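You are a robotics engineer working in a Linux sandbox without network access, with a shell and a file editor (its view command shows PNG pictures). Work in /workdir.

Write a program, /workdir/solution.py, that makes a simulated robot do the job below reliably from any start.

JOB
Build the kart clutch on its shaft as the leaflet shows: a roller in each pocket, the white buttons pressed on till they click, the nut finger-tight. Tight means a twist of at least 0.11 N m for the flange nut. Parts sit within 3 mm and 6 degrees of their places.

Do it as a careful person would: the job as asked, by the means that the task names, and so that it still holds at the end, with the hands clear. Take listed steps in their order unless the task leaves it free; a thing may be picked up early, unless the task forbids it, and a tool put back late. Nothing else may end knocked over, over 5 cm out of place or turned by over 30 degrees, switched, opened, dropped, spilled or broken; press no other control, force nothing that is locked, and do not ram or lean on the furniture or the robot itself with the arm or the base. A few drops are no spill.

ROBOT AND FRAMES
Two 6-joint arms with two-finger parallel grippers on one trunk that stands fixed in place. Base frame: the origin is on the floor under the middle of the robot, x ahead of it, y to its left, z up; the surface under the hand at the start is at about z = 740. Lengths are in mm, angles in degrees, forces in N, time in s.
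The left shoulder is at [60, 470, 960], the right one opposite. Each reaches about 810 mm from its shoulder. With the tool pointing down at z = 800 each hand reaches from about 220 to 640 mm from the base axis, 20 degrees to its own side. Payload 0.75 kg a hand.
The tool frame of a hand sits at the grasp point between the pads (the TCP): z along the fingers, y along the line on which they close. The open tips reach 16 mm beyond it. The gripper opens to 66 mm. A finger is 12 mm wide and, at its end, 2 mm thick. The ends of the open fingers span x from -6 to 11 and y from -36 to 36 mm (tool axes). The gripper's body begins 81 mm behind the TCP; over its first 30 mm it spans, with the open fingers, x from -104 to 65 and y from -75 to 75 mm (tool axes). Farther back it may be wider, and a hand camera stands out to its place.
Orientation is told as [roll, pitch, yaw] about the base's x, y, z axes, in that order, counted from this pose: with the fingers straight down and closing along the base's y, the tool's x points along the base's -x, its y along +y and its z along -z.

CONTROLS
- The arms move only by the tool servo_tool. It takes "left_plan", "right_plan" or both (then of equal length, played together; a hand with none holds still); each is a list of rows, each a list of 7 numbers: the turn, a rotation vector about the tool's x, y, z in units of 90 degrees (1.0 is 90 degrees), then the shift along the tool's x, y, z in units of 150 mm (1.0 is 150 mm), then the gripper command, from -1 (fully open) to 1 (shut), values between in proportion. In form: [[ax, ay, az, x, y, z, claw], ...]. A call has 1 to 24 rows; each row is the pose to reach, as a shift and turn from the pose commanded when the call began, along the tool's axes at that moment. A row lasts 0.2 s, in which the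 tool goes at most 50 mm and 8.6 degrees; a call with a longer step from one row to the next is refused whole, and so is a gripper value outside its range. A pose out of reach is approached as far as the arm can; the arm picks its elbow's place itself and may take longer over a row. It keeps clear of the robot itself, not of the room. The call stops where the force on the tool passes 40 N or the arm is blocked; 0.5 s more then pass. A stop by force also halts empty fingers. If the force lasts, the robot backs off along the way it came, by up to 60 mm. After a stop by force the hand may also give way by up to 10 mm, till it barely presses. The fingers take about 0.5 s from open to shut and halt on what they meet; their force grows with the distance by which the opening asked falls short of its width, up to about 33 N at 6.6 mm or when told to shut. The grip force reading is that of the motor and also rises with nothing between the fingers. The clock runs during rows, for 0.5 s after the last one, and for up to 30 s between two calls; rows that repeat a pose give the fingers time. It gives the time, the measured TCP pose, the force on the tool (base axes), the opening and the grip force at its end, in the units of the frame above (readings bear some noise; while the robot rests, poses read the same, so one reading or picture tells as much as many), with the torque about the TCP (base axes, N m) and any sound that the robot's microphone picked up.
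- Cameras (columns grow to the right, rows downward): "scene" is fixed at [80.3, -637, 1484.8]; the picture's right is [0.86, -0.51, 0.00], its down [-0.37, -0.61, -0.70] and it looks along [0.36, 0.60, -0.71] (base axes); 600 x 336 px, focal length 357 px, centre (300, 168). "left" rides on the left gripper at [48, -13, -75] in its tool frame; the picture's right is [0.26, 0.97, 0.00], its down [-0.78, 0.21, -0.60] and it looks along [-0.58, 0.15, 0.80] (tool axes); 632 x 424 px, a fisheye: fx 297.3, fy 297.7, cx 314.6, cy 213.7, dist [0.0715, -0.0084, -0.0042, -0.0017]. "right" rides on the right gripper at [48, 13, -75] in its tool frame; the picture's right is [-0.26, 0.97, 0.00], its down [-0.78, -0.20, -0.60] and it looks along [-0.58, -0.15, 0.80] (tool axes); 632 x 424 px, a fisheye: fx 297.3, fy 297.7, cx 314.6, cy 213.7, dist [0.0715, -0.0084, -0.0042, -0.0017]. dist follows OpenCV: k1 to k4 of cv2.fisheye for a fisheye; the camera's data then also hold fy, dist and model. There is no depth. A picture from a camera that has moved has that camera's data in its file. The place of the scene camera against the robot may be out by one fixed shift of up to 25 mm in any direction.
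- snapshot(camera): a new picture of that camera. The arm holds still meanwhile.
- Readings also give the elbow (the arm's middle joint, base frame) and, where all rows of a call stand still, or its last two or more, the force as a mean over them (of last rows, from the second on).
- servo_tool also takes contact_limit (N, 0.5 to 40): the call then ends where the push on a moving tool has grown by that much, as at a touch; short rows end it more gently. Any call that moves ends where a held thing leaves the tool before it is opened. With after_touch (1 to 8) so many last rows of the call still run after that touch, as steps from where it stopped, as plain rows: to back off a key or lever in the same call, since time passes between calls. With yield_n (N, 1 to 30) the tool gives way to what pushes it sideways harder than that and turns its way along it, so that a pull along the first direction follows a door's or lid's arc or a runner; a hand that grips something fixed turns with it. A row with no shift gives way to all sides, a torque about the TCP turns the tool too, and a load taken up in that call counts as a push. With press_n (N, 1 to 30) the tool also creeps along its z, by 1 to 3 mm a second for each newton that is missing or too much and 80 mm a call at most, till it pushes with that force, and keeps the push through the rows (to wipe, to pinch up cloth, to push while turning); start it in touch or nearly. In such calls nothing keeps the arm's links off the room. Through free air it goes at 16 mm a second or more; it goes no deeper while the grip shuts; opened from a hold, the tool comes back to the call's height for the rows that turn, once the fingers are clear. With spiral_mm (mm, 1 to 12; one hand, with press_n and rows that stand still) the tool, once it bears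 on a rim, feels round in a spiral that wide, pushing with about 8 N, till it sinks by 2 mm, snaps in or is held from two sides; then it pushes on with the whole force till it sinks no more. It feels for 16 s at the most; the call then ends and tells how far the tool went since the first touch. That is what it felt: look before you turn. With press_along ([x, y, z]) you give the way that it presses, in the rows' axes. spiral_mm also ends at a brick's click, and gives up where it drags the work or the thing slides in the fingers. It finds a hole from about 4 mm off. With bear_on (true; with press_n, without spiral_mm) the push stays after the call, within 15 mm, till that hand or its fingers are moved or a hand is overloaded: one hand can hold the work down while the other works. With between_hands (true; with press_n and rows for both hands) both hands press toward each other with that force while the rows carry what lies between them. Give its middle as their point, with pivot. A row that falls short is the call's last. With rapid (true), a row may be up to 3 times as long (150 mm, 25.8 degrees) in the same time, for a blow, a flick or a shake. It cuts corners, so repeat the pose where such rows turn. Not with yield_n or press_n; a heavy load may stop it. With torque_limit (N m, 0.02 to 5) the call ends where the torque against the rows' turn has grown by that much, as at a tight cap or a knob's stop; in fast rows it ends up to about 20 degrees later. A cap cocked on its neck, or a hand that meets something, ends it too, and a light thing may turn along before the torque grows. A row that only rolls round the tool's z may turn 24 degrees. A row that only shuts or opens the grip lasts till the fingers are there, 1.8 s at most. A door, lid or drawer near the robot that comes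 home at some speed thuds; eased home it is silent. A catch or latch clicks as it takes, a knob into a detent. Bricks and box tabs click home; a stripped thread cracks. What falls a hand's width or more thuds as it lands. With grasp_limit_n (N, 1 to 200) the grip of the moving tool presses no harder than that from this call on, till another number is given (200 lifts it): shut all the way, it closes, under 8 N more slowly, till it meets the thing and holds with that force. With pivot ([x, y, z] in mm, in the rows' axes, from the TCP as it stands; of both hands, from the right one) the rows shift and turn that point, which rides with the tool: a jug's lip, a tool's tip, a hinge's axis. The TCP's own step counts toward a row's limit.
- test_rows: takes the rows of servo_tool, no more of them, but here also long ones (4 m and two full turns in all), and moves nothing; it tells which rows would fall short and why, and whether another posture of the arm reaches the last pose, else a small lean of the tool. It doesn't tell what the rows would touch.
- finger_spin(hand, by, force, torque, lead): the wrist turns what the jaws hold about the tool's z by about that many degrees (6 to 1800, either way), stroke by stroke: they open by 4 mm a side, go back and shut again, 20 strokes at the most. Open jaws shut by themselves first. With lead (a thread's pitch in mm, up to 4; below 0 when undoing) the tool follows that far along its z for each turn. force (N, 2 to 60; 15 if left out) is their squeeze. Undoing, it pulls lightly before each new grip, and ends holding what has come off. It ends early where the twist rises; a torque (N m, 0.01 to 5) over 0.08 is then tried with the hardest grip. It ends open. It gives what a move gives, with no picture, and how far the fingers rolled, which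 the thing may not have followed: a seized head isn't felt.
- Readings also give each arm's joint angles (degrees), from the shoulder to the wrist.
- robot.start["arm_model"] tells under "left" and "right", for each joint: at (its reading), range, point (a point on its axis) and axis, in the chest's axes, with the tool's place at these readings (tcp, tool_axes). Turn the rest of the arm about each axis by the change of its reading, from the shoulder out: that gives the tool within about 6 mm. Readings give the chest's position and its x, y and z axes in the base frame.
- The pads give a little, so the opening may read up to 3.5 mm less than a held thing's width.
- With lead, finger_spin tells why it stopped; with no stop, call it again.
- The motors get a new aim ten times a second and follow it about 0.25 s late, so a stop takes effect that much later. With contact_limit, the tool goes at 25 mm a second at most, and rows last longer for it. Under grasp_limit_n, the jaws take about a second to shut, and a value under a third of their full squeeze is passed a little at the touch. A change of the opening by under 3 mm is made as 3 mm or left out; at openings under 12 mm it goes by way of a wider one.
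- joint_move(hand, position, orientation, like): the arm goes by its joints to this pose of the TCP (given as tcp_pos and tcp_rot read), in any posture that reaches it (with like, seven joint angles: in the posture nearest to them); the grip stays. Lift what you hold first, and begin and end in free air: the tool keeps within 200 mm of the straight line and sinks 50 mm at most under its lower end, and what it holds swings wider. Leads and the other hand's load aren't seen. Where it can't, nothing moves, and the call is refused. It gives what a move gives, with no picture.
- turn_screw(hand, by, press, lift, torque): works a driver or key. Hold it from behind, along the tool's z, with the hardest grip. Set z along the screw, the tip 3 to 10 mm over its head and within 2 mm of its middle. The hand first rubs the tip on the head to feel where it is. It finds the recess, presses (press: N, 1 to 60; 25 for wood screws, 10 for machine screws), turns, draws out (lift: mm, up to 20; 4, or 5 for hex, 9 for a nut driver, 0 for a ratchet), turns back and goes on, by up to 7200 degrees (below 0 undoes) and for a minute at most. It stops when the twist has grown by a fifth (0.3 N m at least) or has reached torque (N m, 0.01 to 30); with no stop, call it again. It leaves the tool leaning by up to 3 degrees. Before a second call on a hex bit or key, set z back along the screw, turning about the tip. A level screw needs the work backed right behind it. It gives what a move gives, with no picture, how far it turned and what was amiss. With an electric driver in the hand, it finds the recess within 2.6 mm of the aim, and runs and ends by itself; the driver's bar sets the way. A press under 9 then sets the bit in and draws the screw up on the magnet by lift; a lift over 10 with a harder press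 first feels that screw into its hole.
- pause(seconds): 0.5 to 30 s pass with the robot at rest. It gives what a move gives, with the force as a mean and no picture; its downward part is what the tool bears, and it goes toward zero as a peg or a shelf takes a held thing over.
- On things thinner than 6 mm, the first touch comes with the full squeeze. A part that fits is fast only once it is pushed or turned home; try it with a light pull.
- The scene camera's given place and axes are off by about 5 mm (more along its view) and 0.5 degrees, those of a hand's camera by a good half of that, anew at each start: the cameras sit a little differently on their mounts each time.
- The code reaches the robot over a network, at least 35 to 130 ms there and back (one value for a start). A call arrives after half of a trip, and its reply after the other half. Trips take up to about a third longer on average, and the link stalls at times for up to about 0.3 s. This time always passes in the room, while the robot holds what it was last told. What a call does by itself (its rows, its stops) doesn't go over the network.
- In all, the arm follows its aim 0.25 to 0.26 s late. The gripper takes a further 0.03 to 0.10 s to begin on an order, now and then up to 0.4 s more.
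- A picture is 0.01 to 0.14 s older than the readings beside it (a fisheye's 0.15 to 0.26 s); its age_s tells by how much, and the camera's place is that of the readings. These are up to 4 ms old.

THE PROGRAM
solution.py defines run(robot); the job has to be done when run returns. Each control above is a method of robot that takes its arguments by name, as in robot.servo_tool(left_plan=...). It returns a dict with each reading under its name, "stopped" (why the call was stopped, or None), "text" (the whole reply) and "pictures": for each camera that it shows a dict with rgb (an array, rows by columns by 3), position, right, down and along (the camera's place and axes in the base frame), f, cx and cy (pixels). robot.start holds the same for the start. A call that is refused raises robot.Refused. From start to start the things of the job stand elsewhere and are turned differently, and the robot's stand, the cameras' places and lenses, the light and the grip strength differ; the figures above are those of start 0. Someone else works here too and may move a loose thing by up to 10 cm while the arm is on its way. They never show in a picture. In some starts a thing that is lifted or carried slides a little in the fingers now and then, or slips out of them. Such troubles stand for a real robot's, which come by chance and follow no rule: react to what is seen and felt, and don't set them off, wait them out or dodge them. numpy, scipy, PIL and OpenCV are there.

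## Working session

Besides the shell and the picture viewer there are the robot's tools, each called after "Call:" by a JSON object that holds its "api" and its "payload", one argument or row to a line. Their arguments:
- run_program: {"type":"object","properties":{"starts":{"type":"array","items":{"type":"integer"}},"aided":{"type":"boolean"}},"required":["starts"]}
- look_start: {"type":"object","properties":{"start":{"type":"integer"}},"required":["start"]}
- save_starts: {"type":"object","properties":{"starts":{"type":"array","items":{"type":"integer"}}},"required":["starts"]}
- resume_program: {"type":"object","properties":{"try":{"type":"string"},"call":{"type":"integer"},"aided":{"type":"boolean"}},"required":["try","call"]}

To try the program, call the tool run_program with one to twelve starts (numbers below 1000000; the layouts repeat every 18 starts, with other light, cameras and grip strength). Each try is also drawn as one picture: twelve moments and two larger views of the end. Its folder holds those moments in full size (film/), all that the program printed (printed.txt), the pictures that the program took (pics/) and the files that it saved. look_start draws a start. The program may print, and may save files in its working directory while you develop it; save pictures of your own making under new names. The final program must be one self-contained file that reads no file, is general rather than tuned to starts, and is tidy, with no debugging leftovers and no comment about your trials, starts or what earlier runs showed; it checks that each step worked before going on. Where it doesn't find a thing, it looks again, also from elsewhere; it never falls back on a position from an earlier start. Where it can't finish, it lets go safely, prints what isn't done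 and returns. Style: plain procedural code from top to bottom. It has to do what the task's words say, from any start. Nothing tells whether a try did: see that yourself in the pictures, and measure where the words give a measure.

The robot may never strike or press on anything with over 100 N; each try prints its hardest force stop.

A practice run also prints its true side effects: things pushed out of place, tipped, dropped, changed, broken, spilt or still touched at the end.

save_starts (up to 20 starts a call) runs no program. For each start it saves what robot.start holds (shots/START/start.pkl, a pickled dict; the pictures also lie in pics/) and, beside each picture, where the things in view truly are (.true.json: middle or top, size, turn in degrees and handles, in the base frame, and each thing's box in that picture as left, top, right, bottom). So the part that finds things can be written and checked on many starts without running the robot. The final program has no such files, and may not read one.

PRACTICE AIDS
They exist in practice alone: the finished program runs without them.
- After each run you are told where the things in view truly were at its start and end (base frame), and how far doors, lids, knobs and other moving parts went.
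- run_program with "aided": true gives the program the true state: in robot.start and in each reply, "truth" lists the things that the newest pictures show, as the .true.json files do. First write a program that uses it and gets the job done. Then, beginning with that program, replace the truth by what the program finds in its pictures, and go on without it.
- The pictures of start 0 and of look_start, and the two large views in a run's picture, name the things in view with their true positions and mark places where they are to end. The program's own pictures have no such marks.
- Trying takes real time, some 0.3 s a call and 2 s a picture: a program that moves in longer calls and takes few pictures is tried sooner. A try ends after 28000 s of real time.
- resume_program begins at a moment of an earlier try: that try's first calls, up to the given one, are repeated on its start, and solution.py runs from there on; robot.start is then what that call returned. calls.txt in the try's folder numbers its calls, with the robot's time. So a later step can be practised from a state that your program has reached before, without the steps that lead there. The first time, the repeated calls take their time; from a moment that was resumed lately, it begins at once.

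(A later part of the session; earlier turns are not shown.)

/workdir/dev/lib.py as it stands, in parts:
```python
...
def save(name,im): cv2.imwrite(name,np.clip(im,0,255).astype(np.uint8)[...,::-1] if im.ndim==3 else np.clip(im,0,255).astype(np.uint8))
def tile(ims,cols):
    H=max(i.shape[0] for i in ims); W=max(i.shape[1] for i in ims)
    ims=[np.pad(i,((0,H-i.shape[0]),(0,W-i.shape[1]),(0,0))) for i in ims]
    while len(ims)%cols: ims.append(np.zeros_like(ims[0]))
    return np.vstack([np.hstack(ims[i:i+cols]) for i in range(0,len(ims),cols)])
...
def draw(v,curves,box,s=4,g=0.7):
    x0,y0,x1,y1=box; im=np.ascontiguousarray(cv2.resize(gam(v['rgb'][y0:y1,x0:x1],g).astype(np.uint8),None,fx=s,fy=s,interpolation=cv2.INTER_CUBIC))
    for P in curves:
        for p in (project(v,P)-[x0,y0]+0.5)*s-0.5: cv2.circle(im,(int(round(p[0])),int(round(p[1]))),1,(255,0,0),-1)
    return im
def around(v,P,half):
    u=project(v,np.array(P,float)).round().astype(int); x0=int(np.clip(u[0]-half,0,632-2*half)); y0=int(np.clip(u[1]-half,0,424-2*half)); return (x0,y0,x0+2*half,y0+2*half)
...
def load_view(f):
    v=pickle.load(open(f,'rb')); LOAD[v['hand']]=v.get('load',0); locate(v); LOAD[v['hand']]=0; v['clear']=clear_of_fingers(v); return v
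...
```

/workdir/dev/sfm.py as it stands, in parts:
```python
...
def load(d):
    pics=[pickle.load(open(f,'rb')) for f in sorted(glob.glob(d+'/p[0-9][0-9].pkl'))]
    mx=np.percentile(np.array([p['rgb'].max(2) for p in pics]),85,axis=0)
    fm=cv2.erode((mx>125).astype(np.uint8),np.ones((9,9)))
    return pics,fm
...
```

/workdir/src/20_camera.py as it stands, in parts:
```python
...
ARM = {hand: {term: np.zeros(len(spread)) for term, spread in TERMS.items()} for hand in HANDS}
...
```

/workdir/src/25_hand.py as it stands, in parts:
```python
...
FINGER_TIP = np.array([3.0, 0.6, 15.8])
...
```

```bash
cd /workdir && cat src/85_*.py src/90_*.py; cat dev/spy.py dev/full.py dev/lib.py dev/show.py dev/lg.sh dev/tr.py build.sh
```

```text
# ---------------------------------------------------------------- rollers and buttons

# radius and height on the sliding sheave of a part's middle, and the angles at which there is a place for it
SHEAVE_PLACES = {'roller': (POCKET_RADIUS, 21.0, POCKETS), 'button': (POST_RADIUS, 34.0, POSTS)}
ROLLER_DROP, PIN_LENGTH = 3.0, 10.0


def sheave():
    """The fitted sliding sheave, or one that stands for it until then."""
    to_come = {'position': WORK['axis'] + STAGES['sliding sheave'][-1] * UP, 'turn': np.eye(3)}
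    return (fitted('sliding sheave') + [to_come])[0]


def sheave_place(kind, angle):
    radius, z, _ = SHEAVE_PLACES[kind]
    return sheave()['position'] + sheave()['turn'] @ (radius * heading(angle) + z * UP)


def move_sheave(position, turn):
    """Note a new pose of the sheave and of what sits on it."""
    sheave().update(position=position, turn=turn)
    for thing in fitted('roller') + fitted('button'):
        thing['position'] = sheave_place(thing['kind'], thing['angle'])


def seats_for(kind):
    """The poses in which the next part of a kind may be fitted."""
    turn = sheave()['turn']
    if kind in STAGES:
        yaws = range(0, 360, 120 if kind == 'ramp plate' else 15)
        return [(WORK['axis'] + STAGES[kind][-1] * UP, turn @ rot_z(yaw)) for yaw in yaws]
    angles = [angle for angle in SHEAVE_PLACES[kind][2] if all(angle != thing['angle'] for thing in fitted(kind))]
    if kind == 'roller':
        return [(sheave_place(kind, angle) + ROLLER_DROP * UP, turn @ lying(angle + side) @ rot_z(roll))
                for angle in angles for side in (90, -90) for roll in range(0, 360, 10)]
    return [(sheave_place(kind, angle), rot_z(yaw)) for angle in angles for yaw in range(0, 360, 10)]


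def sight_sheave(view, angle):
    """Measure the sheave, which may have turned by up to this angle."""
    seat = WORK['axis'] + STAGES['sliding sheave'][-1] * UP
    position, turn, support = fit_pose([view], 'sliding sheave', seat, sheave()['turn'], 3.5 * LEVEL, [angle * UP], 0.02)
    dbg('sheave', position - seat, rotvec(turn @ sheave()['turn'].T)[2], support)
    if support > 0.3:
        move_sheave(position, turn)


def in_pocket(view, angle):
    """Whether a picture shows a roller lying in the pocket at this angle."""
    place, turn = sheave_place('roller', angle), sheave()['turn'] @ lying(angle + 90)
    if likeness(view, 'roller', place, turn) < 0.3:
        return False
    position, tilted, support = fit_pose([view], 'roller', place, turn, 8 * LEVEL, [30 * UP], 0.04)
    dbg('pocket', angle, (position - place) @ turn, rotvec(tilted @ turn.T)[2], support, likeness(view, 'roller', place, turn))
    return gap(position, place) < 6


def inspect_sheave(robot, hand):
    """Look down on the sheave, and note how it stands and which pockets hold a roller."""
    view = look_at(robot, hand, sheave()['position'] + 22 * UP, 190, 8)
    sight_sheave(view, 50)
    THINGS[:] = [thing for thing in THINGS if thing['kind'] != 'roller' or not thing['fitted']]
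    for angle in POCKETS:
        if in_pocket(view, angle):
            THINGS.append({'kind': 'roller', 'position': sheave_place('roller', angle), 'turn': lying(0),
                           'angle': angle, 'fitted': True, 'lost': False})


def hover_over_sheave(robot, hand, seat, rise):
    """Bring the held part over its place on the sheave, and give that place as measured from there."""
    thing = HELD[hand]
    kind = thing['kind']
    thing['angle'] = min(SHEAVE_PLACES[kind][2], key=lambda angle: gap(sheave_place(kind, angle), seat[0]))
    sight_sheave(without_held(hover(robot, hand, seat[0] + rise * UP, seat[1])), 5)
    return sheave_place(kind, thing['angle'])


def lay_roller(robot, hand, seat):
    roller = HELD[hand]
    goal = hover_over_sheave(robot, hand, seat, 17) + ROLLER_DROP * UP
    bring(robot, hand, in_tool(hand), goal + 12 * UP, 0.9, 3)
    if work_down(robot, hand, in_tool(hand), goal, [7], 3.5) > 4.5:
        raise RuntimeError('the roller does not go into its pocket')
    let_go(robot, hand)
    roller['fitted'] = True
    inspect_sheave(robot, hand)
    if all(thing['angle'] != roller['angle'] for thing in fitted('roller')):
        raise RuntimeError('the roller is not in its pocket')


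def press_home(robot, hand, point):
    """Push harder and harder until a click is heard; tells whether it came."""
    q, force, since = ARM[hand]['q'], 0.0, len(HEARD)
    while not any('snap' in sound or 'click' in sound for sound in HEARD[since:]):
        if ARM[hand]['force'][2] > 37 or force > 70:
            break
        force += np.clip(0.6 * (38.5 - ARM[hand]['force'][2]), 1, 4)
        if not bear_down(robot, hand, point, q, force):
            break
        dbg('press', force, off_by(hand, point, true_tool(hand, q)[0] + true_tool(hand, q)[1] @ point), ARM[hand]['force'])
    bear_down(robot, hand, point, q, 0)
    return any('snap' in sound or 'click' in sound for sound in HEARD[since:])


def seat_button(robot, hand, seat):
    button = HELD[hand]
    goal = hover_over_sheave(robot, hand, seat, 18) + foot_of('button') * UP
    foot = in_tool(hand, foot_of('button') * UP)
    bring(robot, hand, foot, goal + (PIN_LENGTH + 4) * UP, 0.6, 1.5)
    if work_down(robot, hand, foot, goal - 1 * UP, [PIN_LENGTH + 1], 5) > 5.5:
        raise RuntimeError('the button does not go on its pin')
    sight_sheave(without_held(look(robot, hand)), 15)
    dbg('on pin', off_by(hand, foot, sheave_place('button', button['angle']) + foot_of('button') * UP))
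    if gap(held_pose(hand)[0], sheave_place('button', button['angle'])) > 5.5:
        raise RuntimeError('the button stands beside its pin')
    if not press_home(robot, hand, foot):
        raise RuntimeError('the button does not click')
    button['fitted'] = True
    let_go(robot, hand)
    inspect_sheave(robot, hand)


def ease_of_seats(kind, angle):
    """The cost of the best free seat, were the sheave turned by this angle."""
    position, turn, part = sheave()['position'], sheave()['turn'], resting(loose(kind)[0])
    move_sheave(position, rot_z(angle) @ turn)
    cost = seat_costs(part, final_grips(part), seats_for(kind), height_maps()).min()
    move_sheave(position, turn)
    return cost


def turn_sheave(robot, kind):
    """Turn the sheave by its hub if that brings a free seat into easy reach."""
    now = ease_of_seats(kind, 0)
    if now < 2:
        return
    hub, maps = sheave(), height_maps(sheave())
    grips, poses = final_grips(hub), [(hub['position'], hub['turn'])]
    costs = {angle: twist_costs(grips, poses, angle, maps) + taking_costs(hub, grips, maps)
             for angle in (-90, -60, -30, 30, 60, 90)}
    totals = {angle: min(ease_of_seats(kind, angle), 20) + 0.2 * costs[angle].min() for angle in costs}
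    angle = min(totals, key=totals.get)
    dbg('turn sheave', now, totals)
    if totals[angle] > now - 0.5:
        return
    plan = best_plan(costs[angle], grips, poses, True)
    hand = plan['hand']
    if take(robot, hand, hub, plan['grip']):
        LOAD[hand] = 0.0
        follow(robot, hand, arc(hand, in_tool(hand), held_pose(hand)[0], pose(hand)[1], angle), 0.6, False)
        let_go(robot, hand)
        move_sheave(poses[0][0], rot_z(azimuth(hub['turn'][:, 0])))
    inspect_sheave(robot, hand)


# ---------------------------------------------------------------- the job

ORDER = ['spacer', 'fixed sheave', 'idler', 'sliding sheave', 'roller', 'button', 'ramp plate', 'washer', 'nut']
FITTERS = {'roller': lay_roller, 'button': seat_button, 'nut': screw_on}


def get_bearings(robot):
    """Calibrate the arms and map the bench; tells whether that worked."""
    views = []
    for swing in (0, 7, -6):
        views += survey(robot, swing)
        if calibrate(views) and find_bench(views):
            map_ground()
            find_parts(views)
            return True
    return False


def carry_out(robot, thing, plan):
    hand = plan['hand']
    dbg('==', thing['kind'], hand, plan['cost'], plan['direct'], lean_of(thing['turn'] @ plan['grip']['turn']), lean_of(plan['goal'][1] @ plan['grip']['turn']))
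    if not np.isfinite(plan['cost']):
        raise RuntimeError('no grip on the %s is within reach' % thing['kind'])
    if not take(robot, hand, thing, plan['grip']):
        return
    if plan['direct']:
        FITTERS.get(thing['kind'], thread_on)(robot, hand, plan['goal'])
    else:
        put_down(robot, hand, *plan['goal'])


def advance(robot, kind):
    """Make one move toward fitting the next part of a kind."""
    if not loose(kind) or any(thing['lost'] for thing in THINGS):
        seek(robot, kind)
    if kind in ('fixed sheave', 'sliding sheave'):
        for thing in THINGS:
            if thing['kind'] != kind and not thing['fitted'] and thing.get('shifts', 0) < 4 and in_shadow(thing):
                thing['shifts'] = thing.get('shifts', 0) + 1
                plan = plan_detour(thing, seats_for(thing['kind']))
                if np.isfinite(plan['cost']):
                    return carry_out(robot, thing, plan)
    if kind in SHEAVE_PLACES:
        turn_sheave(robot, kind)
    seats = seats_for(kind)
    thing = min(loose(kind), key=lambda thing: plan_direct(thing, seats)['cost'])
    carry_out(robot, thing, plan_move(thing, seats))


def still_to_fit():
    return [kind for kind in ORDER for _ in range(KINDS[kind][0] - len(fitted(kind)))]


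def recover(robot):
    """After a setback: get the hands clear, and see how the open clutch stands."""
    free_hands(robot)
    if fitted('sliding sheave') and not fitted('ramp plate') and not on_shaft('ramp plate'):
        inspect_sheave(robot, nearer_hand(WORK['axis']))


def build(robot):
    """Fit the parts in their order, trying again after setbacks."""
    fewest, setbacks, moves, upset = len(still_to_fit()), 0, 0, False
    while setbacks < 9 and moves < 30:
        try:
            if upset:
                recover(robot)
            upset = False
            if not still_to_fit() or setbacks > 6:
                break
            advance(robot, still_to_fit()[0])
        except (RuntimeError, robot.Refused) as setback:
            print('setback:', setback)
            dbg('SETBACK', setback)
            setbacks, upset = setbacks + 1, True
        except LookupError as loss:
            print(loss)
            break
        moves += 1
        if len(still_to_fit()) < fewest:
            fewest, setbacks, moves = len(still_to_fit()), 0, 0


def run(robot):
    wake_arms(robot)
    try:
        if get_bearings(robot):
            build(robot)
        for hand in HANDS:
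            travel(robot, hand, PARK[hand])
    except (RuntimeError, robot.Refused) as setback:
        print('setback:', setback)
    print('not done: ' + ', '.join(still_to_fit()) if still_to_fit() else 'the clutch is built')

# ---- dev harness
import pickle, time, os, glob
np.set_printoptions(precision=1,suppress=True,linewidth=200)
_LOG=open('dbg.txt','w'); ROBOT=[None]
def dbg(*a):
    print(ROBOT[0].n if ROBOT[0] else '',*['%.2f'%x if isinstance(x,(float,np.floating)) else x for x in a],file=_LOG,flush=True)
def lean_of(R): return '%d/%d'%(wrap(azimuth(R[:,1])-90),np.degrees(np.arctan2(-R[2,0],-R[2,2])))
class Spy:
    def __init__(s,robot,n=0): s.r=robot; s.start=robot.start; s.n=n; s.log=[]; s.Refused=robot.Refused; ROBOT[0]=s
    def __getattr__(s,k):
        f=getattr(s.r,k)
        def g(**kw):
            r=f(**kw); s.n+=1; s.last=r
            if k!='snapshot':
                s.log.append((s.n,k,kw,{a:b for a,b in r.items() if a not in('pictures','truth')},{h:ARM[h].get('aim') for h in HANDS},dict(LOAD)))
                extra=[l for l in r['text'].split('\n') if not l.startswith(('left_','right_','t:','chest','left joints','right joints'))]
                if r['stopped'] or extra: dbg('  !!',k,r['stopped'],' | '.join(extra)[:330])
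            return r
        return g
_look=look
def look(robot,hand):
    v=_look(robot,hand); v['call']=robot.n; H=HELD[hand]
    pickle.dump(dict(hand=hand,q=v['q'],width=v['width'],rgb=v['rgb'],truth=robot.last.get('truth'),call=robot.n,load=LOAD[hand],
        held=H and (H['kind'],)+held_pose(hand)),open('v%03d.pkl'%robot.n,'wb'))
    return v
STATE=('ARM','WORK','THINGS','HELD','LOAD')
def keep(robot):
    pickle.dump({k:globals()[k] for k in STATE},open('s%d.pkl'%robot.n,'wb')); pickle.dump(ARM,open('arm.pkl','wb'))
def recall(robot):
    """find the saved state that belongs to this resumed moment"""
    t,q=robot.start['t'],np.r_[robot.start['left_tcp_pos'],robot.start['right_tcp_pos']]
    best=None
    for f in glob.glob('/workdir/runs/%s_start*/s%d.pkl'%RESUME):
        S=pickle.load(open(f,'rb')); e=np.abs(np.r_[forward('left',S['ARM']['left']['q'])[0],forward('right',S['ARM']['right']['q'])[0]]-q).max()
        if best is None or e<best[0]: best=(e,S)
    globals().update(best[1]); dbg('recalled',best[0]); take_readings(robot.start)

import traceback
_run=run; _advance=advance
def now(robot): return robot.log[-1][3]['t'] if robot.log else 0
def advance(robot,kind):
    keep(robot); t=time.process_time(); n=len(still_to_fit()); _advance(robot,kind)
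    if len(still_to_fit())<n: dbg('## done',kind,'cpu %.0f'%(time.process_time()-t),'t',now(robot))
def run(robot):
    robot=Spy(robot)
    try: _run(robot)
    except Exception as e: dbg(traceback.format_exc()); print('CRASH',repr(e)[:200])
    finally: pickle.dump(robot.log,open('log.pkl','wb')); keep(robot)
import glob, pickle, sys, time
for f in sorted(glob.glob('/workdir/src/[1-8]*.py')): exec(compile(open(f).read(),f,'exec'))
def dbg(*a): print(*a)
np.set_printoptions(precision=2,suppress=True,linewidth=170)
def oldview(f):
    p=pickle.load(open(f,'rb')); h=p['h']
    if 'lens' not in ARM[h]: learn_lens(h,{'pictures':{h:p},h+'_tcp_rot':p['rot'],h+'_tcp_pos':p['tcp']})
    v=dict(hand=h,q=p['q'],rgb=p['rgb'],width=p['width'],name=f.split('/')[-1][:-4])
    v['clear']=cv2.erode((blur(p['rgb'].max(2),2)>8).astype(np.uint8),disc(4))
    return locate(v)
def showcal():
    for h in HANDS: print(h,{k:np.round(ARM[h][k],2).tolist() for k in TERMS})
def save(name,im): cv2.imwrite(name,np.clip(im,0,255).astype(np.uint8)[...,::-1] if im.ndim==3 else np.clip(im,0,255).astype(np.uint8))
def tile(ims,cols):
    H=max(i.shape[0] for i in ims); W=max(i.shape[1] for i in ims)
    ims=[np.pad(i,((0,H-i.shape[0]),(0,W-i.shape[1]),(0,0))) for i in ims]
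    while len(ims)%cols: ims.append(np.zeros_like(ims[0]))
    return np.vstack([np.hstack(ims[i:i+cols]) for i in range(0,len(ims),cols)])
def rays_of(view,uv):
    L=ARM[view['hand']]['lens']; xy=(np.asarray(uv,float).reshape(-1,2)-L['centre'])/L['focal']; rd=np.linalg.norm(xy,axis=1)
    th=np.linspace(0,1.4,2000); t=np.interp(rd,th*np.polyval(np.r_[L['dist'][::-1],1],th**2),th)
    return np.c_[xy*(np.sin(t)/np.maximum(rd,1e-9))[:,None],np.cos(t)]@view['axes'].T
def gam(im,g=0.7): return 255*(np.clip(im,0,255)/255.)**g
def rect_h(v,c,z,half,s=6):
    a=np.arange(-half*s,half*s+1)/s; X,Y=np.meshgrid(a,a,indexing='ij')
    return sample(v['rgb'],project(v,np.dstack([c[0]+X,c[1]+Y,z+0*X])),cv2.INTER_CUBIC).astype(np.float32)
def rect_v(v,c,z0,z1,half,s=6,ticks=True):
    side=unit(np.cross(UP,at_height(c,0)-at_height(v['eye'],0)))
    Z,U=np.meshgrid(np.arange(z1*s,z0*s,-1)/s,np.arange(-half*s,half*s+1)/s,indexing='ij')
    im=np.ascontiguousarray(gam(sample(v['rgb'],project(v,at_height(c,0)+U[...,None]*side+Z[...,None]*UP),cv2.INTER_CUBIC)).astype(np.uint8))
    for z in range(int(z0),int(z1)):
        if z%5==0: cv2.line(im,(0,int((z1-z)*s)),(8,int((z1-z)*s)),(0,0,255),1); cv2.putText(im,str(z-740),(9,int((z1-z)*s)+4),0,0.35,(0,0,255),1)
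    for u in range(-half,half+1):
        cv2.line(im,((u+half)*s,0),((u+half)*s,9 if u%5==0 else 4),(0,0,255),1)
    return im
def circ(c,r,z,n=90):
    a=np.linspace(0,2*np.pi,n,endpoint=False); return np.c_[c[0]+r*np.cos(a),c[1]+r*np.sin(a),np.full(n,z)]
def draw(v,curves,box,s=4,g=0.7):
    x0,y0,x1,y1=box; im=np.ascontiguousarray(cv2.resize(gam(v['rgb'][y0:y1,x0:x1],g).astype(np.uint8),None,fx=s,fy=s,interpolation=cv2.INTER_CUBIC))
    for P in curves:
        for p in (project(v,P)-[x0,y0]+0.5)*s-0.5: cv2.circle(im,(int(round(p[0])),int(round(p[1]))),1,(255,0,0),-1)
    return im
def around(v,P,half):
    u=project(v,np.array(P,float)).round().astype(int); x0=int(np.clip(u[0]-half,0,632-2*half)); y0=int(np.clip(u[1]-half,0,424-2*half)); return (x0,y0,x0+2*half,y0+2*half)
def old4(n,h):
    p=pickle.load(open('/workdir/runs/004_start0/'+n+'.pkl','rb')); R=Rotation.from_euler('xyz',p['rot'],degrees=True).as_matrix()@TOOL_DOWN
    v=dict(hand=h,q=inverse(h,np.array(p['tcp']),R),rgb=p['rgb'],width=p['width'],name=n); v['clear']=np.ones((424,632),np.uint8); return locate(v)
def rect_l(v,c,yaw,z,u0,u1,w,s=10,g=0.8):
    U,W=np.meshgrid(np.arange(u0*s,u1*s+1)/s,np.arange(-w*s,w*s+1)/s)
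    P=at_height(c,z)+U[...,None]*heading(yaw)+W[...,None]*heading(yaw-90)
    im=np.ascontiguousarray(gam(sample(v['rgb'],project(v,P),cv2.INTER_CUBIC),g).astype(np.uint8))
    for u in range(int(u0),int(u1)+1):
        x=int((u-u0)*s); cv2.line(im,(x,0),(x,8 if u%5==0 else 4),(0,0,255),1)
        if u%10==0: cv2.putText(im,str(u),(x-6,20),0,0.35,(0,0,255),1)
    for u in range(-w,w+1): cv2.line(im,(0,int((u+w)*s)),(8 if u%5==0 else 4,int((u+w)*s)),(0,0,255),1)
    return im
def load_run(d,lo=0,hi=9999):
    ARM.update(pickle.load(open(d+'/arm.pkl','rb'))); out=[]
    for f in sorted(glob.glob(d+'/v*.pkl')):
        if lo<=int(f.split('/v')[-1][:-4])<=hi: out.append(load_view(f))
    return sorted(out,key=lambda v:v['call'])
def load_view(f):
    v=pickle.load(open(f,'rb')); LOAD[v['hand']]=v.get('load',0); locate(v); LOAD[v['hand']]=0; v['clear']=clear_of_fingers(v); return v
SURV=['runs/011_start0','runs/011_start1']+['runs/013_start%d'%s for s in (2,3,22,5,6,7,8,9,10,11,12,13)]
def truths(V):
    T={}
    for v in V:
        for t in v['truth'] or []: T[t['name'],tuple(t['centre'])]=t
    return list(T.values())
def overlay(v,kind,p,R,half=70,s=4):
    o=outline_of(kind,(v['eye']-p)@R); P=o[:,0]@R.T+p; return draw(v,[P],around(v,P.mean(0),half),s)
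def lying(yaw): return rot_z(yaw)@rot_y(90)
# usage: show.py run_dir call... ; crops round the held part (or tips) with its modelled outline
exec(open('/workdir/dev/lib.py').read())
d=sys.argv[1]; ARM.update(pickle.load(open(d+'/arm.pkl','rb'))); ims=[]
half=int(os.environ.get('H',80)) if (os:=__import__('os')) else 0
for c in sys.argv[2:]:
    v=load_view(d+'/v%03d.pkl'%int(c)); C=[]; P=v['tip']+v['tool']@FINGER_TIP
    if v.get('held'):
        k,p,R=v['held']; C=[outline_of(k,(v['eye']-p)@R)[:,0]@R.T+p]
        T=[t for t in v['truth'] or [] if gap(t['centre'],p)<20 and abs(t['centre'][2]-p[2])<35]; print(c,k,p,[(t['name'],t['centre'],t['tilt']) for t in T])
    im=draw(v,C,around(v,P,half),max(1,round(300/2/half))) if half else gam(v['rgb']).astype(np.uint8)
    ims.append(im)
save('/tmp/a.png',tile(ims,4 if half else 2))
#!/bin/sh
# usage: lg.sh run start lo hi [exclude-regex]
awk -v lo=$3 -v hi=$4 '$1>=lo && $1<=hi' /workdir/runs/$1_start$2/dbg.txt | grep -v -E "${5:-spot|bring|fits}" | cut -c1-${W:-140}
# usage: tr.py run name lo hi : truth of a thing in the logged views
import sys,pickle,glob
d,name,lo,hi=sys.argv[1],sys.argv[2],int(sys.argv[3]),int(sys.argv[4])
for c in range(lo,hi+1):
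    try: v=pickle.load(open(d+'/v%03d.pkl'%c,'rb'))
    except FileNotFoundError: continue
    print(c,v['hand'],[([int(x) for x in t['centre']],int(t['yaw']),t['tilt']) for t in v['truth'] or [] if name in t['name']])
#!/bin/sh
# usage: build.sh [dev files...]
cd /workdir; cat src/*.py "$@" > solution.py; python3 -m py_compile solution.py
```

```bash
cd /workdir && dev/lg.sh 024 4 285 380 'bring|sink' | head -70; grep -h -E 'SETBACK' runs/024_start*/dbg.txt | sed 's/^[0-9]* //' | sort | uniq -c | sort -rn
```

```text
290 sheave [ 0.7 -1.1  0. ] 1.19 0.60
290 pocket 0 [-0.   2.2 -1.4] 1.32 0.66 1.00
290 pocket 60 [-0.   1.5 -1.4] 1.45 0.69 1.00
290 pocket 120 [0.  0.9 1.5] -0.66 0.65 1.00
290 pocket 180 [-0.   2.4 -0.3] -7.87 0.60 1.00
290 ## done roller cpu 2 t 687.70
290 == roller right 0.52 True 155/0 151/-10
295   fits [53. 37.]
295 sight roller [7.4 9.  0. ] 8.30 0.53 0.00
295 SETBACK the roller is not where it was
302 sheave [-0.2 -1.3  0. ] -0.03 0.59
302 pocket 0 [-0.   1.7 -1.6] -0.45 0.69 1.00
302 pocket 60 [0.  1.6 1.9] -1.21 0.63 1.00
302 pocket 120 [-0.   1.1 -0.4] -3.13 0.62 1.00
302 pocket 180 [-0.  -1.6 -0.9] 3.14 0.58 1.00
311    spot roller [ 492.  -219.5  749. ] 1.00 0.52
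311 == roller right 0.51 True 159/0 151/-10
314   fits [52. 42.]
314 sight roller [ 7.9 10.4  0. ] 8.42 0.52 0.00
314 SETBACK the roller is not where it was
321 sheave [-0.3 -1.2  0. ] 0.12 0.57
321 pocket 0 [-0.   1.8 -1.5] -0.38 0.67 1.00
321 pocket 60 [0.  1.5 1.6] -1.42 0.64 1.00
321 pocket 120 [-0.   0.4 -0.7] -3.82 0.60 1.00
321 pocket 180 [-0.   1.1 -0.5] -2.05 0.61 1.00
330    spot roller [ 445.6 -195.5  757. ] 1.00 0.52
330    spot roller [ 487.  -217.6  749. ] 0.25 0.42
330 == roller right 0.50 True 154/0 151/-10
333   fits [53. 42.]
333 sight roller [-0.  -0.1  0. ] 4.72 0.53 1.00
336 down [-0.6 -0.5  0.2] [-1.7 -0.6  1.5]
337 gripped [-0.7 -0.6  0.2] 11.80
339 in hand [0.7 0.3 0. ] 0.53
342 regrip [-0.8  0.1  1.6] 3.60 0.55 0.51
342 sheave [-0.  -1.1  0. ] 0.08 0.56
352 sheave [-0.2 -0.6  0. ] 1.04 0.57
352 pocket 0 [0.  1.5 1.5] -0.94 0.65 1.00
352 pocket 60 [0.  1.9 1.3] -2.34 0.65 1.00
352 pocket 120 [-0.   1.4 -0.6] 0.69 0.61 1.00
352 pocket 180 [-0.  -0.9 -2. ] -0.90 0.63 1.00
352 pocket 240 [-0.   2.5 -0.6] 4.94 0.58 1.00
352 ## done roller cpu 3 t 803.50
352 == roller left inf True 147/-35 -147/-35
352 SETBACK no grip on the roller is within reach
359 sheave [-0.2 -0.6  0. ] 0.01 0.57
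359 pocket 0 [0.  1.4 1.7] -1.81 0.63 1.00
359 pocket 60 [0.  1.6 1.6] -1.19 0.62 1.00
359 pocket 120 [-0.   1.3 -0.4] -0.08 0.61 1.00
359 pocket 180 [-0.   2.7 -1.9] -1.35 0.63 1.00
359 pocket 240 [-0.  -1.  -1.9] -3.92 0.61 1.00
359 == roller left inf True 147/-35 -147/-35
359 SETBACK no grip on the roller is within reach
366 sheave [-0.3 -0.4  0. ] 0.09 0.57
366 pocket 0 [0.  1.6 1.3] -1.73 0.64 1.00
366 pocket 60 [0.  1.9 1.6] -2.16 0.61 1.00
366 pocket 120 [0.  1.7 0.1] -5.32 0.60 1.00
366 pocket 180 [-0.   2.1 -1.8] -1.55 0.64 1.00
366 pocket 240 [-0.   2.7 -0.2] 5.24 0.56 1.00
366 == roller left inf True 147/-35 -147/-35
366 SETBACK no grip on the roller is within reach
373 sheave [-0.2 -0.8  0. ] -0.21 0.57
373 pocket 0 [0.  1.5 1.7] -1.13 0.64 1.00
373 pocket 60 [0.  1.8 1.4] -3.46 0.65 1.00
373 pocket 120 [-0.  -0.  -0.6] 0.26 0.64 1.00
373 pocket 180 [-0.  -1.1 -1.8] -2.75 0.65 1.00
373 pocket 240 [-0.  -1.1 -1.4] -4.67 0.62 1.00
373 == roller left inf True 147/-35 -147/-35
373 SETBACK no grip on the roller is within reach
380 sheave [-0.  -0.7  0. ] -0.32 0.56
380 pocket 0 [0.  1.3 1.8] -0.65 0.64 1.00
      7 SETBACK the right arm was held up on its way
      7 SETBACK no grip on the roller is within reach
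      6 SETBACK the button is not where it was
      4 SETBACK the roller is not where it was
      3 SETBACK the nut is not where it was
      3 SETBACK the button stands beside its pin
      2 SETBACK the idler slipped out of the fingers
      1 SETBACK the washer is not where it was
      1 SETBACK the sliding sheave slipped out of the fingers
      1 SETBACK the sliding sheave is not where it was
      1 SETBACK the roller has shifted too far in the fingers
      1 SETBACK the nut slipped out of the fingers
      1 SETBACK the fixed sheave is not where it was
      1 SETBACK the button does not click
```

```bash
cd /workdir && grep -H -E ' sight ' runs/024_start*/dbg.txt | sed 's/runs.024_start//;s/.dbg.txt//' | awk '{k=$3; if(k=="fixed"||k=="sliding"||k=="ramp")k=k; n=NF; print k,$(n-1),$n,$1}' | sort -k1,1 -k3,3n | awk '{c[$1]++; if(c[$1]<=9) print}' | column -c 200
```

```text
bash: column: command not found
```

```bash
cd /workdir && python3 dev/tr.py runs/024_start4 roller 290 335; H=0 python3 dev/show.py runs/024_start4 295 314 324 333; grep -H -E ' sight ' runs/024_start*/dbg.txt | sed 's/runs.024_start//;s/.dbg.txt//' | awk '{k=$3; n=NF; print k,$(n-1),$n,$1}' | sort -k1,1 -k3,3n | awk '{c[$1]++; if(c[$1]<=9) printf "%s | ",$0; if(c[$1]==9) print ""}'
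```

```text
290 right [([443, -196, 757], -28, 90), ([446, -96, 827], 89, 90), ([444, -24, 827], -87, 90), ([487, -220, 757], -28, 90), ([416, -79, 827], -148, 90), ([414, -43, 827], -30, 90), ([445, -245, 746], -118, 0)]
295 right [([443, -196, 757], -28, 90), ([487, -220, 757], -28, 90), ([416, -79, 827], -148, 90), ([414, -43, 827], -30, 90), ([445, -245, 746], -118, 0)]
302 right [([443, -196, 757], -28, 90), ([446, -96, 827], 89, 90), ([444, -24, 827], -87, 90), ([487, -220, 757], -28, 90), ([416, -79, 827], -148, 90), ([414, -43, 827], -30, 90), ([445, -245, 746], -118, 0)]
305 right [([443, -196, 757], -28, 90), ([446, -96, 827], 89, 90), ([444, -24, 827], -87, 90), ([487, -220, 757], -28, 90), ([416, -79, 827], -148, 90), ([414, -43, 827], -30, 90), ([445, -245, 746], -118, 0)]
308 right [([443, -196, 757], -28, 90), ([446, -96, 827], 89, 90), ([487, -220, 757], -28, 90), ([416, -79, 827], -148, 90), ([414, -43, 827], -30, 90), ([445, -245, 746], -118, 0)]
311 right [([443, -196, 757], -28, 90), ([446, -96, 827], 89, 90), ([487, -220, 757], -28, 90), ([416, -79, 827], -148, 90), ([414, -43, 827], -30, 90), ([445, -245, 746], -118, 0)]
314 right [([443, -196, 757], -28, 90), ([446, -96, 827], 89, 90), ([487, -220, 757], -28, 90), ([416, -79, 827], -148, 90), ([414, -43, 827], -30, 90), ([445, -245, 746], -118, 0)]
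321 right [([443, -196, 757], -28, 90), ([446, -96, 827], 89, 90), ([444, -24, 827], -87, 90), ([487, -220, 757], -28, 90), ([416, -79, 827], -148, 90), ([414, -43, 827], -30, 90), ([445, -245, 746], -118, 0)]
324 right [([443, -196, 757], -28, 90), ([446, -96, 827], 89, 90), ([444, -24, 827], -87, 90), ([487, -220, 757], -28, 90), ([416, -79, 827], -148, 90), ([414, -43, 827], -30, 90), ([445, -245, 746], -118, 0)]
327 right [([443, -196, 757], -28, 90), ([446, -96, 827], 89, 90), ([444, -24, 827], -87, 90), ([487, -220, 757], -28, 90), ([416, -79, 827], -148, 90), ([414, -43, 827], -30, 90), ([445, -245, 746], -118, 0)]
330 right [([443, -196, 757], -28, 90), ([446, -96, 827], 89, 90), ([487, -220, 757], -28, 90), ([416, -79, 827], -148, 90), ([414, -43, 827], -30, 90), ([445, -245, 746], -118, 0)]
333 right [([443, -196, 757], -28, 90), ([446, -96, 827], 89, 90), ([487, -220, 757], -28, 90), ([416, -79, 827], -148, 90), ([414, -43, 827], -30, 90), ([445, -245, 746], -118, 0)]
button 0.09 0.00 9:594 | button 0.10 0.00 9:420 | button 0.11 0.00 8:387 | button 0.13 0.00 14:344 | button 0.14 0.00 14:516 | button 0.33 0.77 14:458 | button 0.31 0.80 14:464 | button 0.29 0.98 9:460 | button 0.67 0.99 7:460 | 
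fixed 0.12 0.34 19:161 | fixed 0.51 0.53 4:96 | fixed 0.56 0.58 19:183 | fixed 0.59 0.69 12:93 | fixed 0.45 0.73 10:129 | fixed 0.51 0.73 16:111 | fixed 0.46 0.80 9:133 | fixed 0.40 0.81 14:97 | fixed 0.51 0.82 6:101 | 
idler 0.64 0.85 16:141 | idler 0.59 0.98 15:180 | idler 0.57 1.00 10:175 | idler 0.57 1.00 10:198 | idler 0.59 1.00 19:213 | idler 0.60 1.00 10:159 | idler 0.60 1.00 17:141 | idler 0.60 1.00 6:137 | idler 0.60 1.00 7:95 | 
nut 0.07 0.00 6:624 | nut 0.58 0.15 15:735 | nut 0.60 0.18 15:657 | nut 0.63 0.28 17:606 | nut 0.63 0.31 19:581 | nut 0.53 0.61 10:112 | nut 0.56 0.66 6:606 | nut 0.60 0.92 16:605 | nut 0.53 0.99 10:705 | 
ramp 0.59 0.96 19:528 | ramp 0.63 0.96 6:559 | ramp 0.65 0.96 17:535 | ramp 0.59 0.97 10:651 | ramp 0.61 0.97 15:600 | ramp 0.62 0.97 14:587 | ramp 0.61 0.98 16:557 | roller 0.46 0.00 6:211 | roller 0.52 0.00 16:265 | roller 0.52 0.00 4:314 | roller 0.53 0.00 4:295 | roller 0.36 1.00 15:436 | roller 0.48 1.00 12:328 | roller 0.48 1.00 17:386 | roller 0.49 1.00 12:266 | roller 0.49 1.00 6:234 | 
sliding 0.14 0.17 16:197 | sliding 0.54 0.90 10:232 | sliding 0.57 0.98 16:234 | sliding 0.63 0.98 14:162 | sliding 0.55 0.99 8:214 | sliding 0.50 1.00 6:174 | sliding 0.52 1.00 15:210 | sliding 0.52 1.00 9:201 | sliding 0.53 1.00 4:160 | 
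spacer 0.60 1.00 12:64 | spacer 0.62 1.00 19:65 | spacer 0.63 1.00 6:64 | spacer 0.65 1.00 17:64 | spacer 0.66 1.00 9:65 | spacer 0.67 1.00 14:64 | spacer 0.67 1.00 15:64 | spacer 0.67 1.00 7:64 | spacer 0.69 1.00 10:64 | 
washer 0.10 0.00 10:96 | washer 0.59 1.00 15:124 | washer 0.60 1.00 6:583 | washer 0.62 1.00 14:611 | washer 0.64 1.00 10:678 | washer 0.66 1.00 17:581 | washer 0.66 1.00 19:109 | washer 0.67 1.00 16:583 | washer 0.69 1.00 15:632 | 
```

View /tmp/a.png

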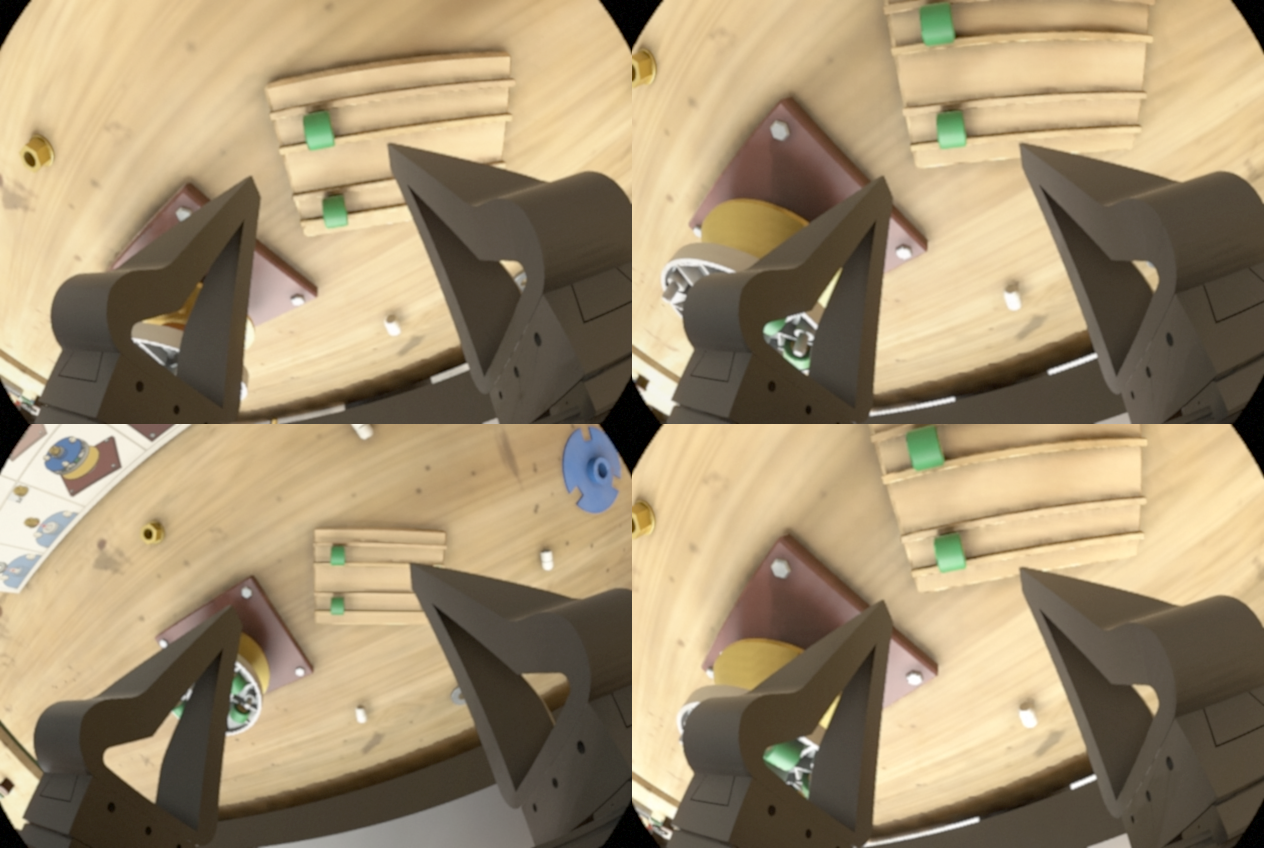

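```bash
cd /workdir && cat > dev/crop.py <<'E'
# usage: crop.py name run_start:call ... ; crops round the true place of the named thing nearest the tips
exec(open('/workdir/dev/lib.py').read())
import os
half=int(os.environ.get('H',60)); ims=[]
for a in sys.argv[2:]:
    d,c=a.split(':'); d='runs/'+d; ARM.update(pickle.load(open(d+'/arm.pkl','rb')))
    v=load_view(d+'/v%03d.pkl'%int(c)); P=v['tip']+v['tool']@FINGER_TIP
    T=sorted([t for t in v['truth'] or [] if sys.argv[1] in t['name']],key=lambda t:np.linalg.norm(np.array(t['centre'])-P))
    if T: print(a,P,[(np.round(t['centre']).astype(int).tolist(),int(t['yaw']),t['tilt']) for t in T][:3]); P=np.array(T[0]['centre'])
    im=draw(v,[P[None]],around(v,P,half),max(1,round(300/2/half)),1.0); cv2.putText(im,a[4:],(3,14),0,0.5,(255,0,0),1); ims.append(im)
save('/tmp/a.png',tile(ims,4))
E
python3 dev/crop.py nut 024_start15:657 024_start17:606 024_start19:581 024_start16:605; cp /tmp/a.png /tmp/b.png;  python3 dev/crop.py button 024_start9:420 024_start9:460 024_start9:594 024_start14:458 024_start14:464 024_start8:387 024_start14:344 024_start14:516; python3 -c "
import cv2,numpy as np
cv2.imwrite('/tmp/a.png',np.vstack([cv2.imread('/tmp/b.png'),cv2.imread('/tmp/a.png')]))"; dev/lg.sh 024 9 380 640 'bring|sink|pocket|sheave|press' | head -70
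```

```text
024_start15:657 [ 249.46 -138.68  792.72] [([246, -130, 747], -24, 0)]
024_start17:606 [ 297.7  -239.53  790.62] [([290, -233, 747], 61, 0)]
024_start19:581 [ 658.5  -362.76  794.25] [([654, -365, 747], -55, 0)]
024_start16:605 [ 552.21 -244.59  792.25] [([548, -245, 747], 70, 0)]
024_start9:420 [282.62 -59.93 781.94] [([284, -135, 746], 133, 90), ([252, -365, 746], -85, 90), ([325, -445, 746], 161, 90)]
024_start9:460 [ 323.28 -106.87  781.72] [([308, -84, 746], -153, 90), ([284, -135, 746], 133, 90), ([252, -365, 746], -85, 90)]
024_start9:594 [ 266.47 -361.68  788.52] [([308, -84, 746], -153, 90), ([458, -92, 839], 85, 0), ([531, -87, 839], -72, 0)]
024_start14:458 [ 320.32 -141.21  781.84] [([305, -124, 746], -149, 90), ([459, -90, 839], 179, 0)]
024_start14:464 [ 321.21 -144.44  782.54] [([305, -124, 746], -149, 90), ([459, -90, 839], 179, 0)]
024_start8:387 [ 398.08 -272.68  785.63] [([360, -263, 746], 68, 90), ([388, -220, 746], -128, 90), ([689, -253, 746], 68, 90)]
024_start14:344 [ 381.73 -368.47  783.58] [([393, -440, 746], -174, 90), ([552, -219, 746], -81, 90), ([646, -306, 746], -8, 90)]
024_start14:516 [ 281.58 -360.23  787.82] [([257, -395, 746], 97, 90), ([454, -100, 839], -165, 0)]
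382 regrip [ 0.  -0.2 -2. ] 0.73 0.49 0.47
392 felt [  0.8  -0.5 -10.1] [ 1.4  0.7 -2. ]
398 on pin [-4.3  3.5 -1.6]
398 SETBACK the button stands beside its pin
407 put down [1.7 1.7 1.1]
414 == button left 1.57 True -119/45 100/-45
420   fits [12.  9. 11. 11.]
420   hole 0.01 0.09 0.10
420 sight button [  9.9 -10.8   0. ] 30.19 0.10 0.00
420 SETBACK the button is not where it was
439    spot button [ 285.2 -133.4  746.5] 1.00 0.50
439    spot button [ 254.3 -363.4  746.5] 0.99 0.48
439    spot button [ 329.6 -446.3  746.5] 0.74 0.50
439 == button right 3.61 False -19/-10 120/-10
442   fits [49. 42. 43. 39.]
442   hole None 0.43 0.49
442 sight button [2.6 0.1 0. ] 0.19 0.49 1.00
445 down [ 1.  -0.2  0.3] [-0.   0.3  7.4]
446 gripped [ 1.1  0.4 -0. ] 11.90
448 in hand [ 0.9 -0.   0. ] 0.44
451 put down [-1.1  0.1  0.1]
454 == button right 1.57 True 119/45 -90/-45
457   fits [33. 26. 28. 25.]
457   hole 0.26 0.24 0.33
457 sight button [ 3.3 -6.8  0. ] 4.26 0.33 1.00
457 == button right 1.57 True 115/45 -90/-45
460   fits [31. 27. 26. 27.]
460   hole 0.16 0.25 0.29
460 sight button [-3.9 -1.   0. ] 24.96 0.29 0.98
460 SETBACK the button is not where it was
477    spot button [ 253.  -363.8  746.5] 0.99 0.55
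477    spot button [309.4 -81.  746.5] 0.99 0.43
477    spot button [ 284.9 -131.   746.5] 0.42 0.38
477 == button right 3.98 False -2/-25 -59/-25
481   fits [46. 39. 42. 41.]
481   hole None 0.46 0.50
481 sight button [-11.6  -0.5   0. ] 6.00 0.50 1.00
481 == button right 4.38 False 23/-25 -40/-25
484   fits [50. 36. 46. 40.]
484   hole None 0.46 0.50
484 sight button [-0.1  0.6  0. ] 1.09 0.50 1.00
486 down [-0.7 -1.1 -0.1] [-1.8 -1.1  1.6]
487 gripped [-0.5 -1.2 -0.1] 11.50
489 in hand [-0.9 -0.3  0. ] 0.35
492 put down [-2.1  0.1 -0.6]
495 == button right 1.57 True 119/45 -90/-45
499   fits [41. 30. 36. 29.]
499   hole -0.10 0.34 0.40
499 sight button [1.1 2.2 0. ] 12.02 0.40 1.00
499 == button right 1.57 True 131/45 -90/-45
502   fits [42. 31. 37. 32.]
502   hole -0.02 0.35 0.42
502 sight button [-0.6 -0.9  0. ] 2.35 0.42 1.00
505 down [-0.7  0.6 -0.5] [-0.7 -2.1  3.5]
506 gripped [ 0.2  0.8 -0.4] 11.90
508 in hand [ 1.2 -0.3  0. ] 0.35
513 regrip [ 0.6  0.1 -1.3] 0.43 0.52 0.50
520 felt [-1.  -1.5 -1.6] [ 0.4  0.1 -2. ]
523 on pin [ 0.6 -1.1  1.9]
527   !! servo_tool None heard: snap
534 ## done button cpu 2 t 1256.50
534 == button right 3.49 False -52/0 30/0
537   fits [45. 31. 49. 32.]
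537   hole None 0.45 0.50
537 sight button [1.8 0.7 0. ] 175.18 0.50 1.00
537 == button right 3.49 False 42/0 -59/0
541   fits [56. 39. 46. 46.]
541   hole None 0.56 0.46
541 sight button [-0.2  1.5  0. ] 0.18 0.56 1.00
545 down [-1.3 -1.1 -0.5] [0.3 0.3 1.1]
```

View /tmp/a.png

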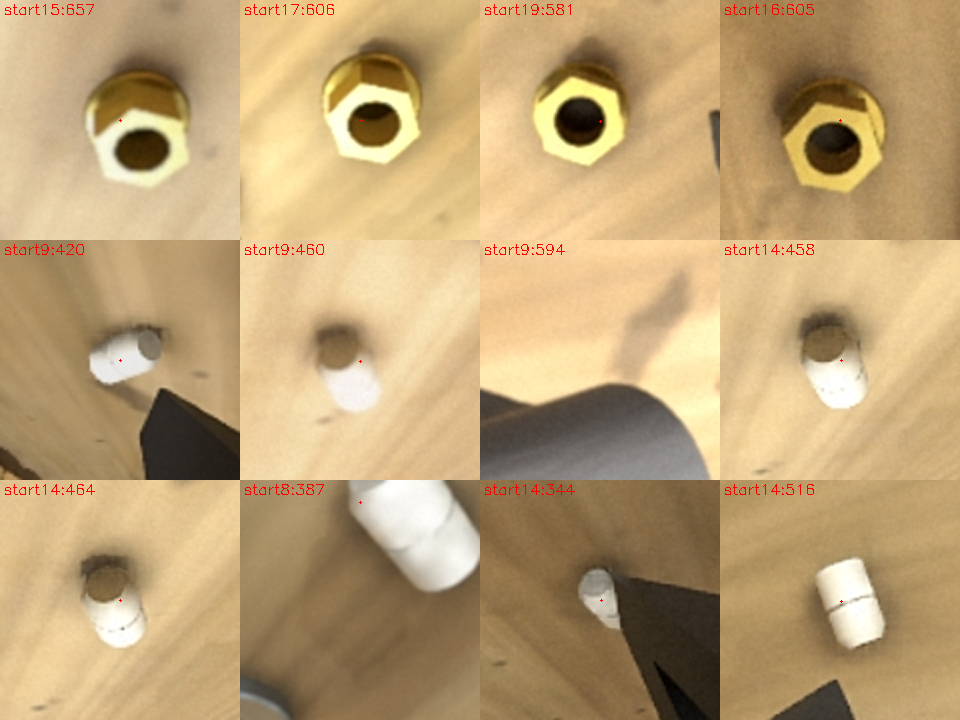

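```bash
cd /workdir && W=330 dev/lg.sh 024 7 400 490 'bring|sink|pocket|sheave|press|fits|hole' | head -40; python3 dev/tr.py runs/024_start7 button 400 465 | tail -4; cat dev/jl.py
```

```text
404 ## done button cpu 2 t 951.50
404 == button right 4.12 False -179/19 80/19
409 sight button [0.9 1.8 0. ] 178.42 0.68 1.00
409 == button right 4.12 False -178/20 140/20
412 sight button [-0.2 -0.2  0. ] 0.23 0.66 1.00
413   !! servo_tool None right hand out of reach, approached as far as the arm can: row 5 (row 5: the arm would meet the robot's body; short by 4.0 mm and 0.0 degrees)
414 SETBACK the right arm was held up on its way
421 == button right 4.12 False -177/20 140/20
424 sight button [0.1 0.1 0. ] 0.98 0.64 1.00
425   !! servo_tool None right hand out of reach, approached as far as the arm can: row 6 (row 6: the arm would meet the robot's body; short by 4.0 mm and 0.0 degrees)
426 SETBACK the right arm was held up on its way
433 == button right 4.11 False -178/20 140/20
436 sight button [-0.1 -0.1  0. ] 0.48 0.63 1.00
437   !! servo_tool None right hand out of reach, approached as far as the arm can: row 6 (row 6: the arm would meet the robot's body; short by 5.0 mm and 0.0 degrees)
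438 SETBACK the right arm was held up on its way
445 == button right 4.12 False -178/19 140/19
448 sight button [-0.1  0.2  0. ] 0.87 0.65 1.00
449   !! servo_tool None right hand out of reach, approached as far as the arm can: row 9 (row 9: the arm would meet the robot's body; short by 3.0 mm and 0.0 degrees)
450 SETBACK the right arm was held up on its way
457 == button right 4.11 False -179/19 140/19
460 sight button [0.2 0.1 0. ] 0.78 0.67 0.99
461   !! servo_tool None right hand out of reach, approached as far as the arm can: row 5 (row 5: the arm would meet the robot's body; short by 3.0 mm and 0.0 degrees)
462 SETBACK the right arm was held up on its way
469 == button right 4.11 False -178/19 140/20
472 sight button [ 0.  -0.2  0. ] 0.22 0.64 1.00
473   !! servo_tool None right hand out of reach, approached as far as the arm can: row 5 (row 5: the arm would meet the robot's body; short by 6.0 mm and 0.0 degrees)
474 SETBACK the right arm was held up on its way
481 == button right 4.12 False -178/20 140/19
484 sight button [-0.1  0.2  0. ] 0.37 0.66 1.00
485   !! servo_tool None right hand out of reach, approached as far as the arm can: row 5 (row 5: the arm would meet the robot's body; short by 6.0 mm and 0.0 degrees)
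486 SETBACK the right arm was held up on its way
445 right [([369, -111, 746], 160, 90), ([187, -178, 746], 101, 90), ([476, -33, 839], -81, 0)]
448 right [([369, -111, 746], 160, 90), ([187, -178, 746], 101, 90)]
457 right [([369, -111, 746], 160, 90), ([187, -178, 746], 101, 90), ([476, -33, 839], -81, 0)]
460 right [([369, -111, 746], 160, 90), ([187, -178, 746], 101, 90)]
# usage: jl.py run hand lo hi : aims against readings
exec(open('/workdir/dev/lib.py').read())
d,h,lo,hi=sys.argv[1],sys.argv[2],int(sys.argv[3]),int(sys.argv[4])
ARM.update(pickle.load(open(d+'/arm.pkl','rb'))); L=pickle.load(open(d+'/log.pkl','rb'))
np.set_printoptions(precision=1,suppress=True,linewidth=200)
for i,(n,k,kw,r,aim,load) in enumerate(L):
    if lo<=n<=hi:
        LOAD.update(load); q=read_joints(h,r); nxt=L[i+1][4][h] if i+1<len(L) else q; tip,R=true_tool(h,q)
        print(n,len(kw.get(h+'_plan',[])),'q',q,'aim-q',nxt-q,'tip',tip+R@FINGER_TIP,'F',np.array(r[h+'_contact_force']),r[h+'_width'])
```

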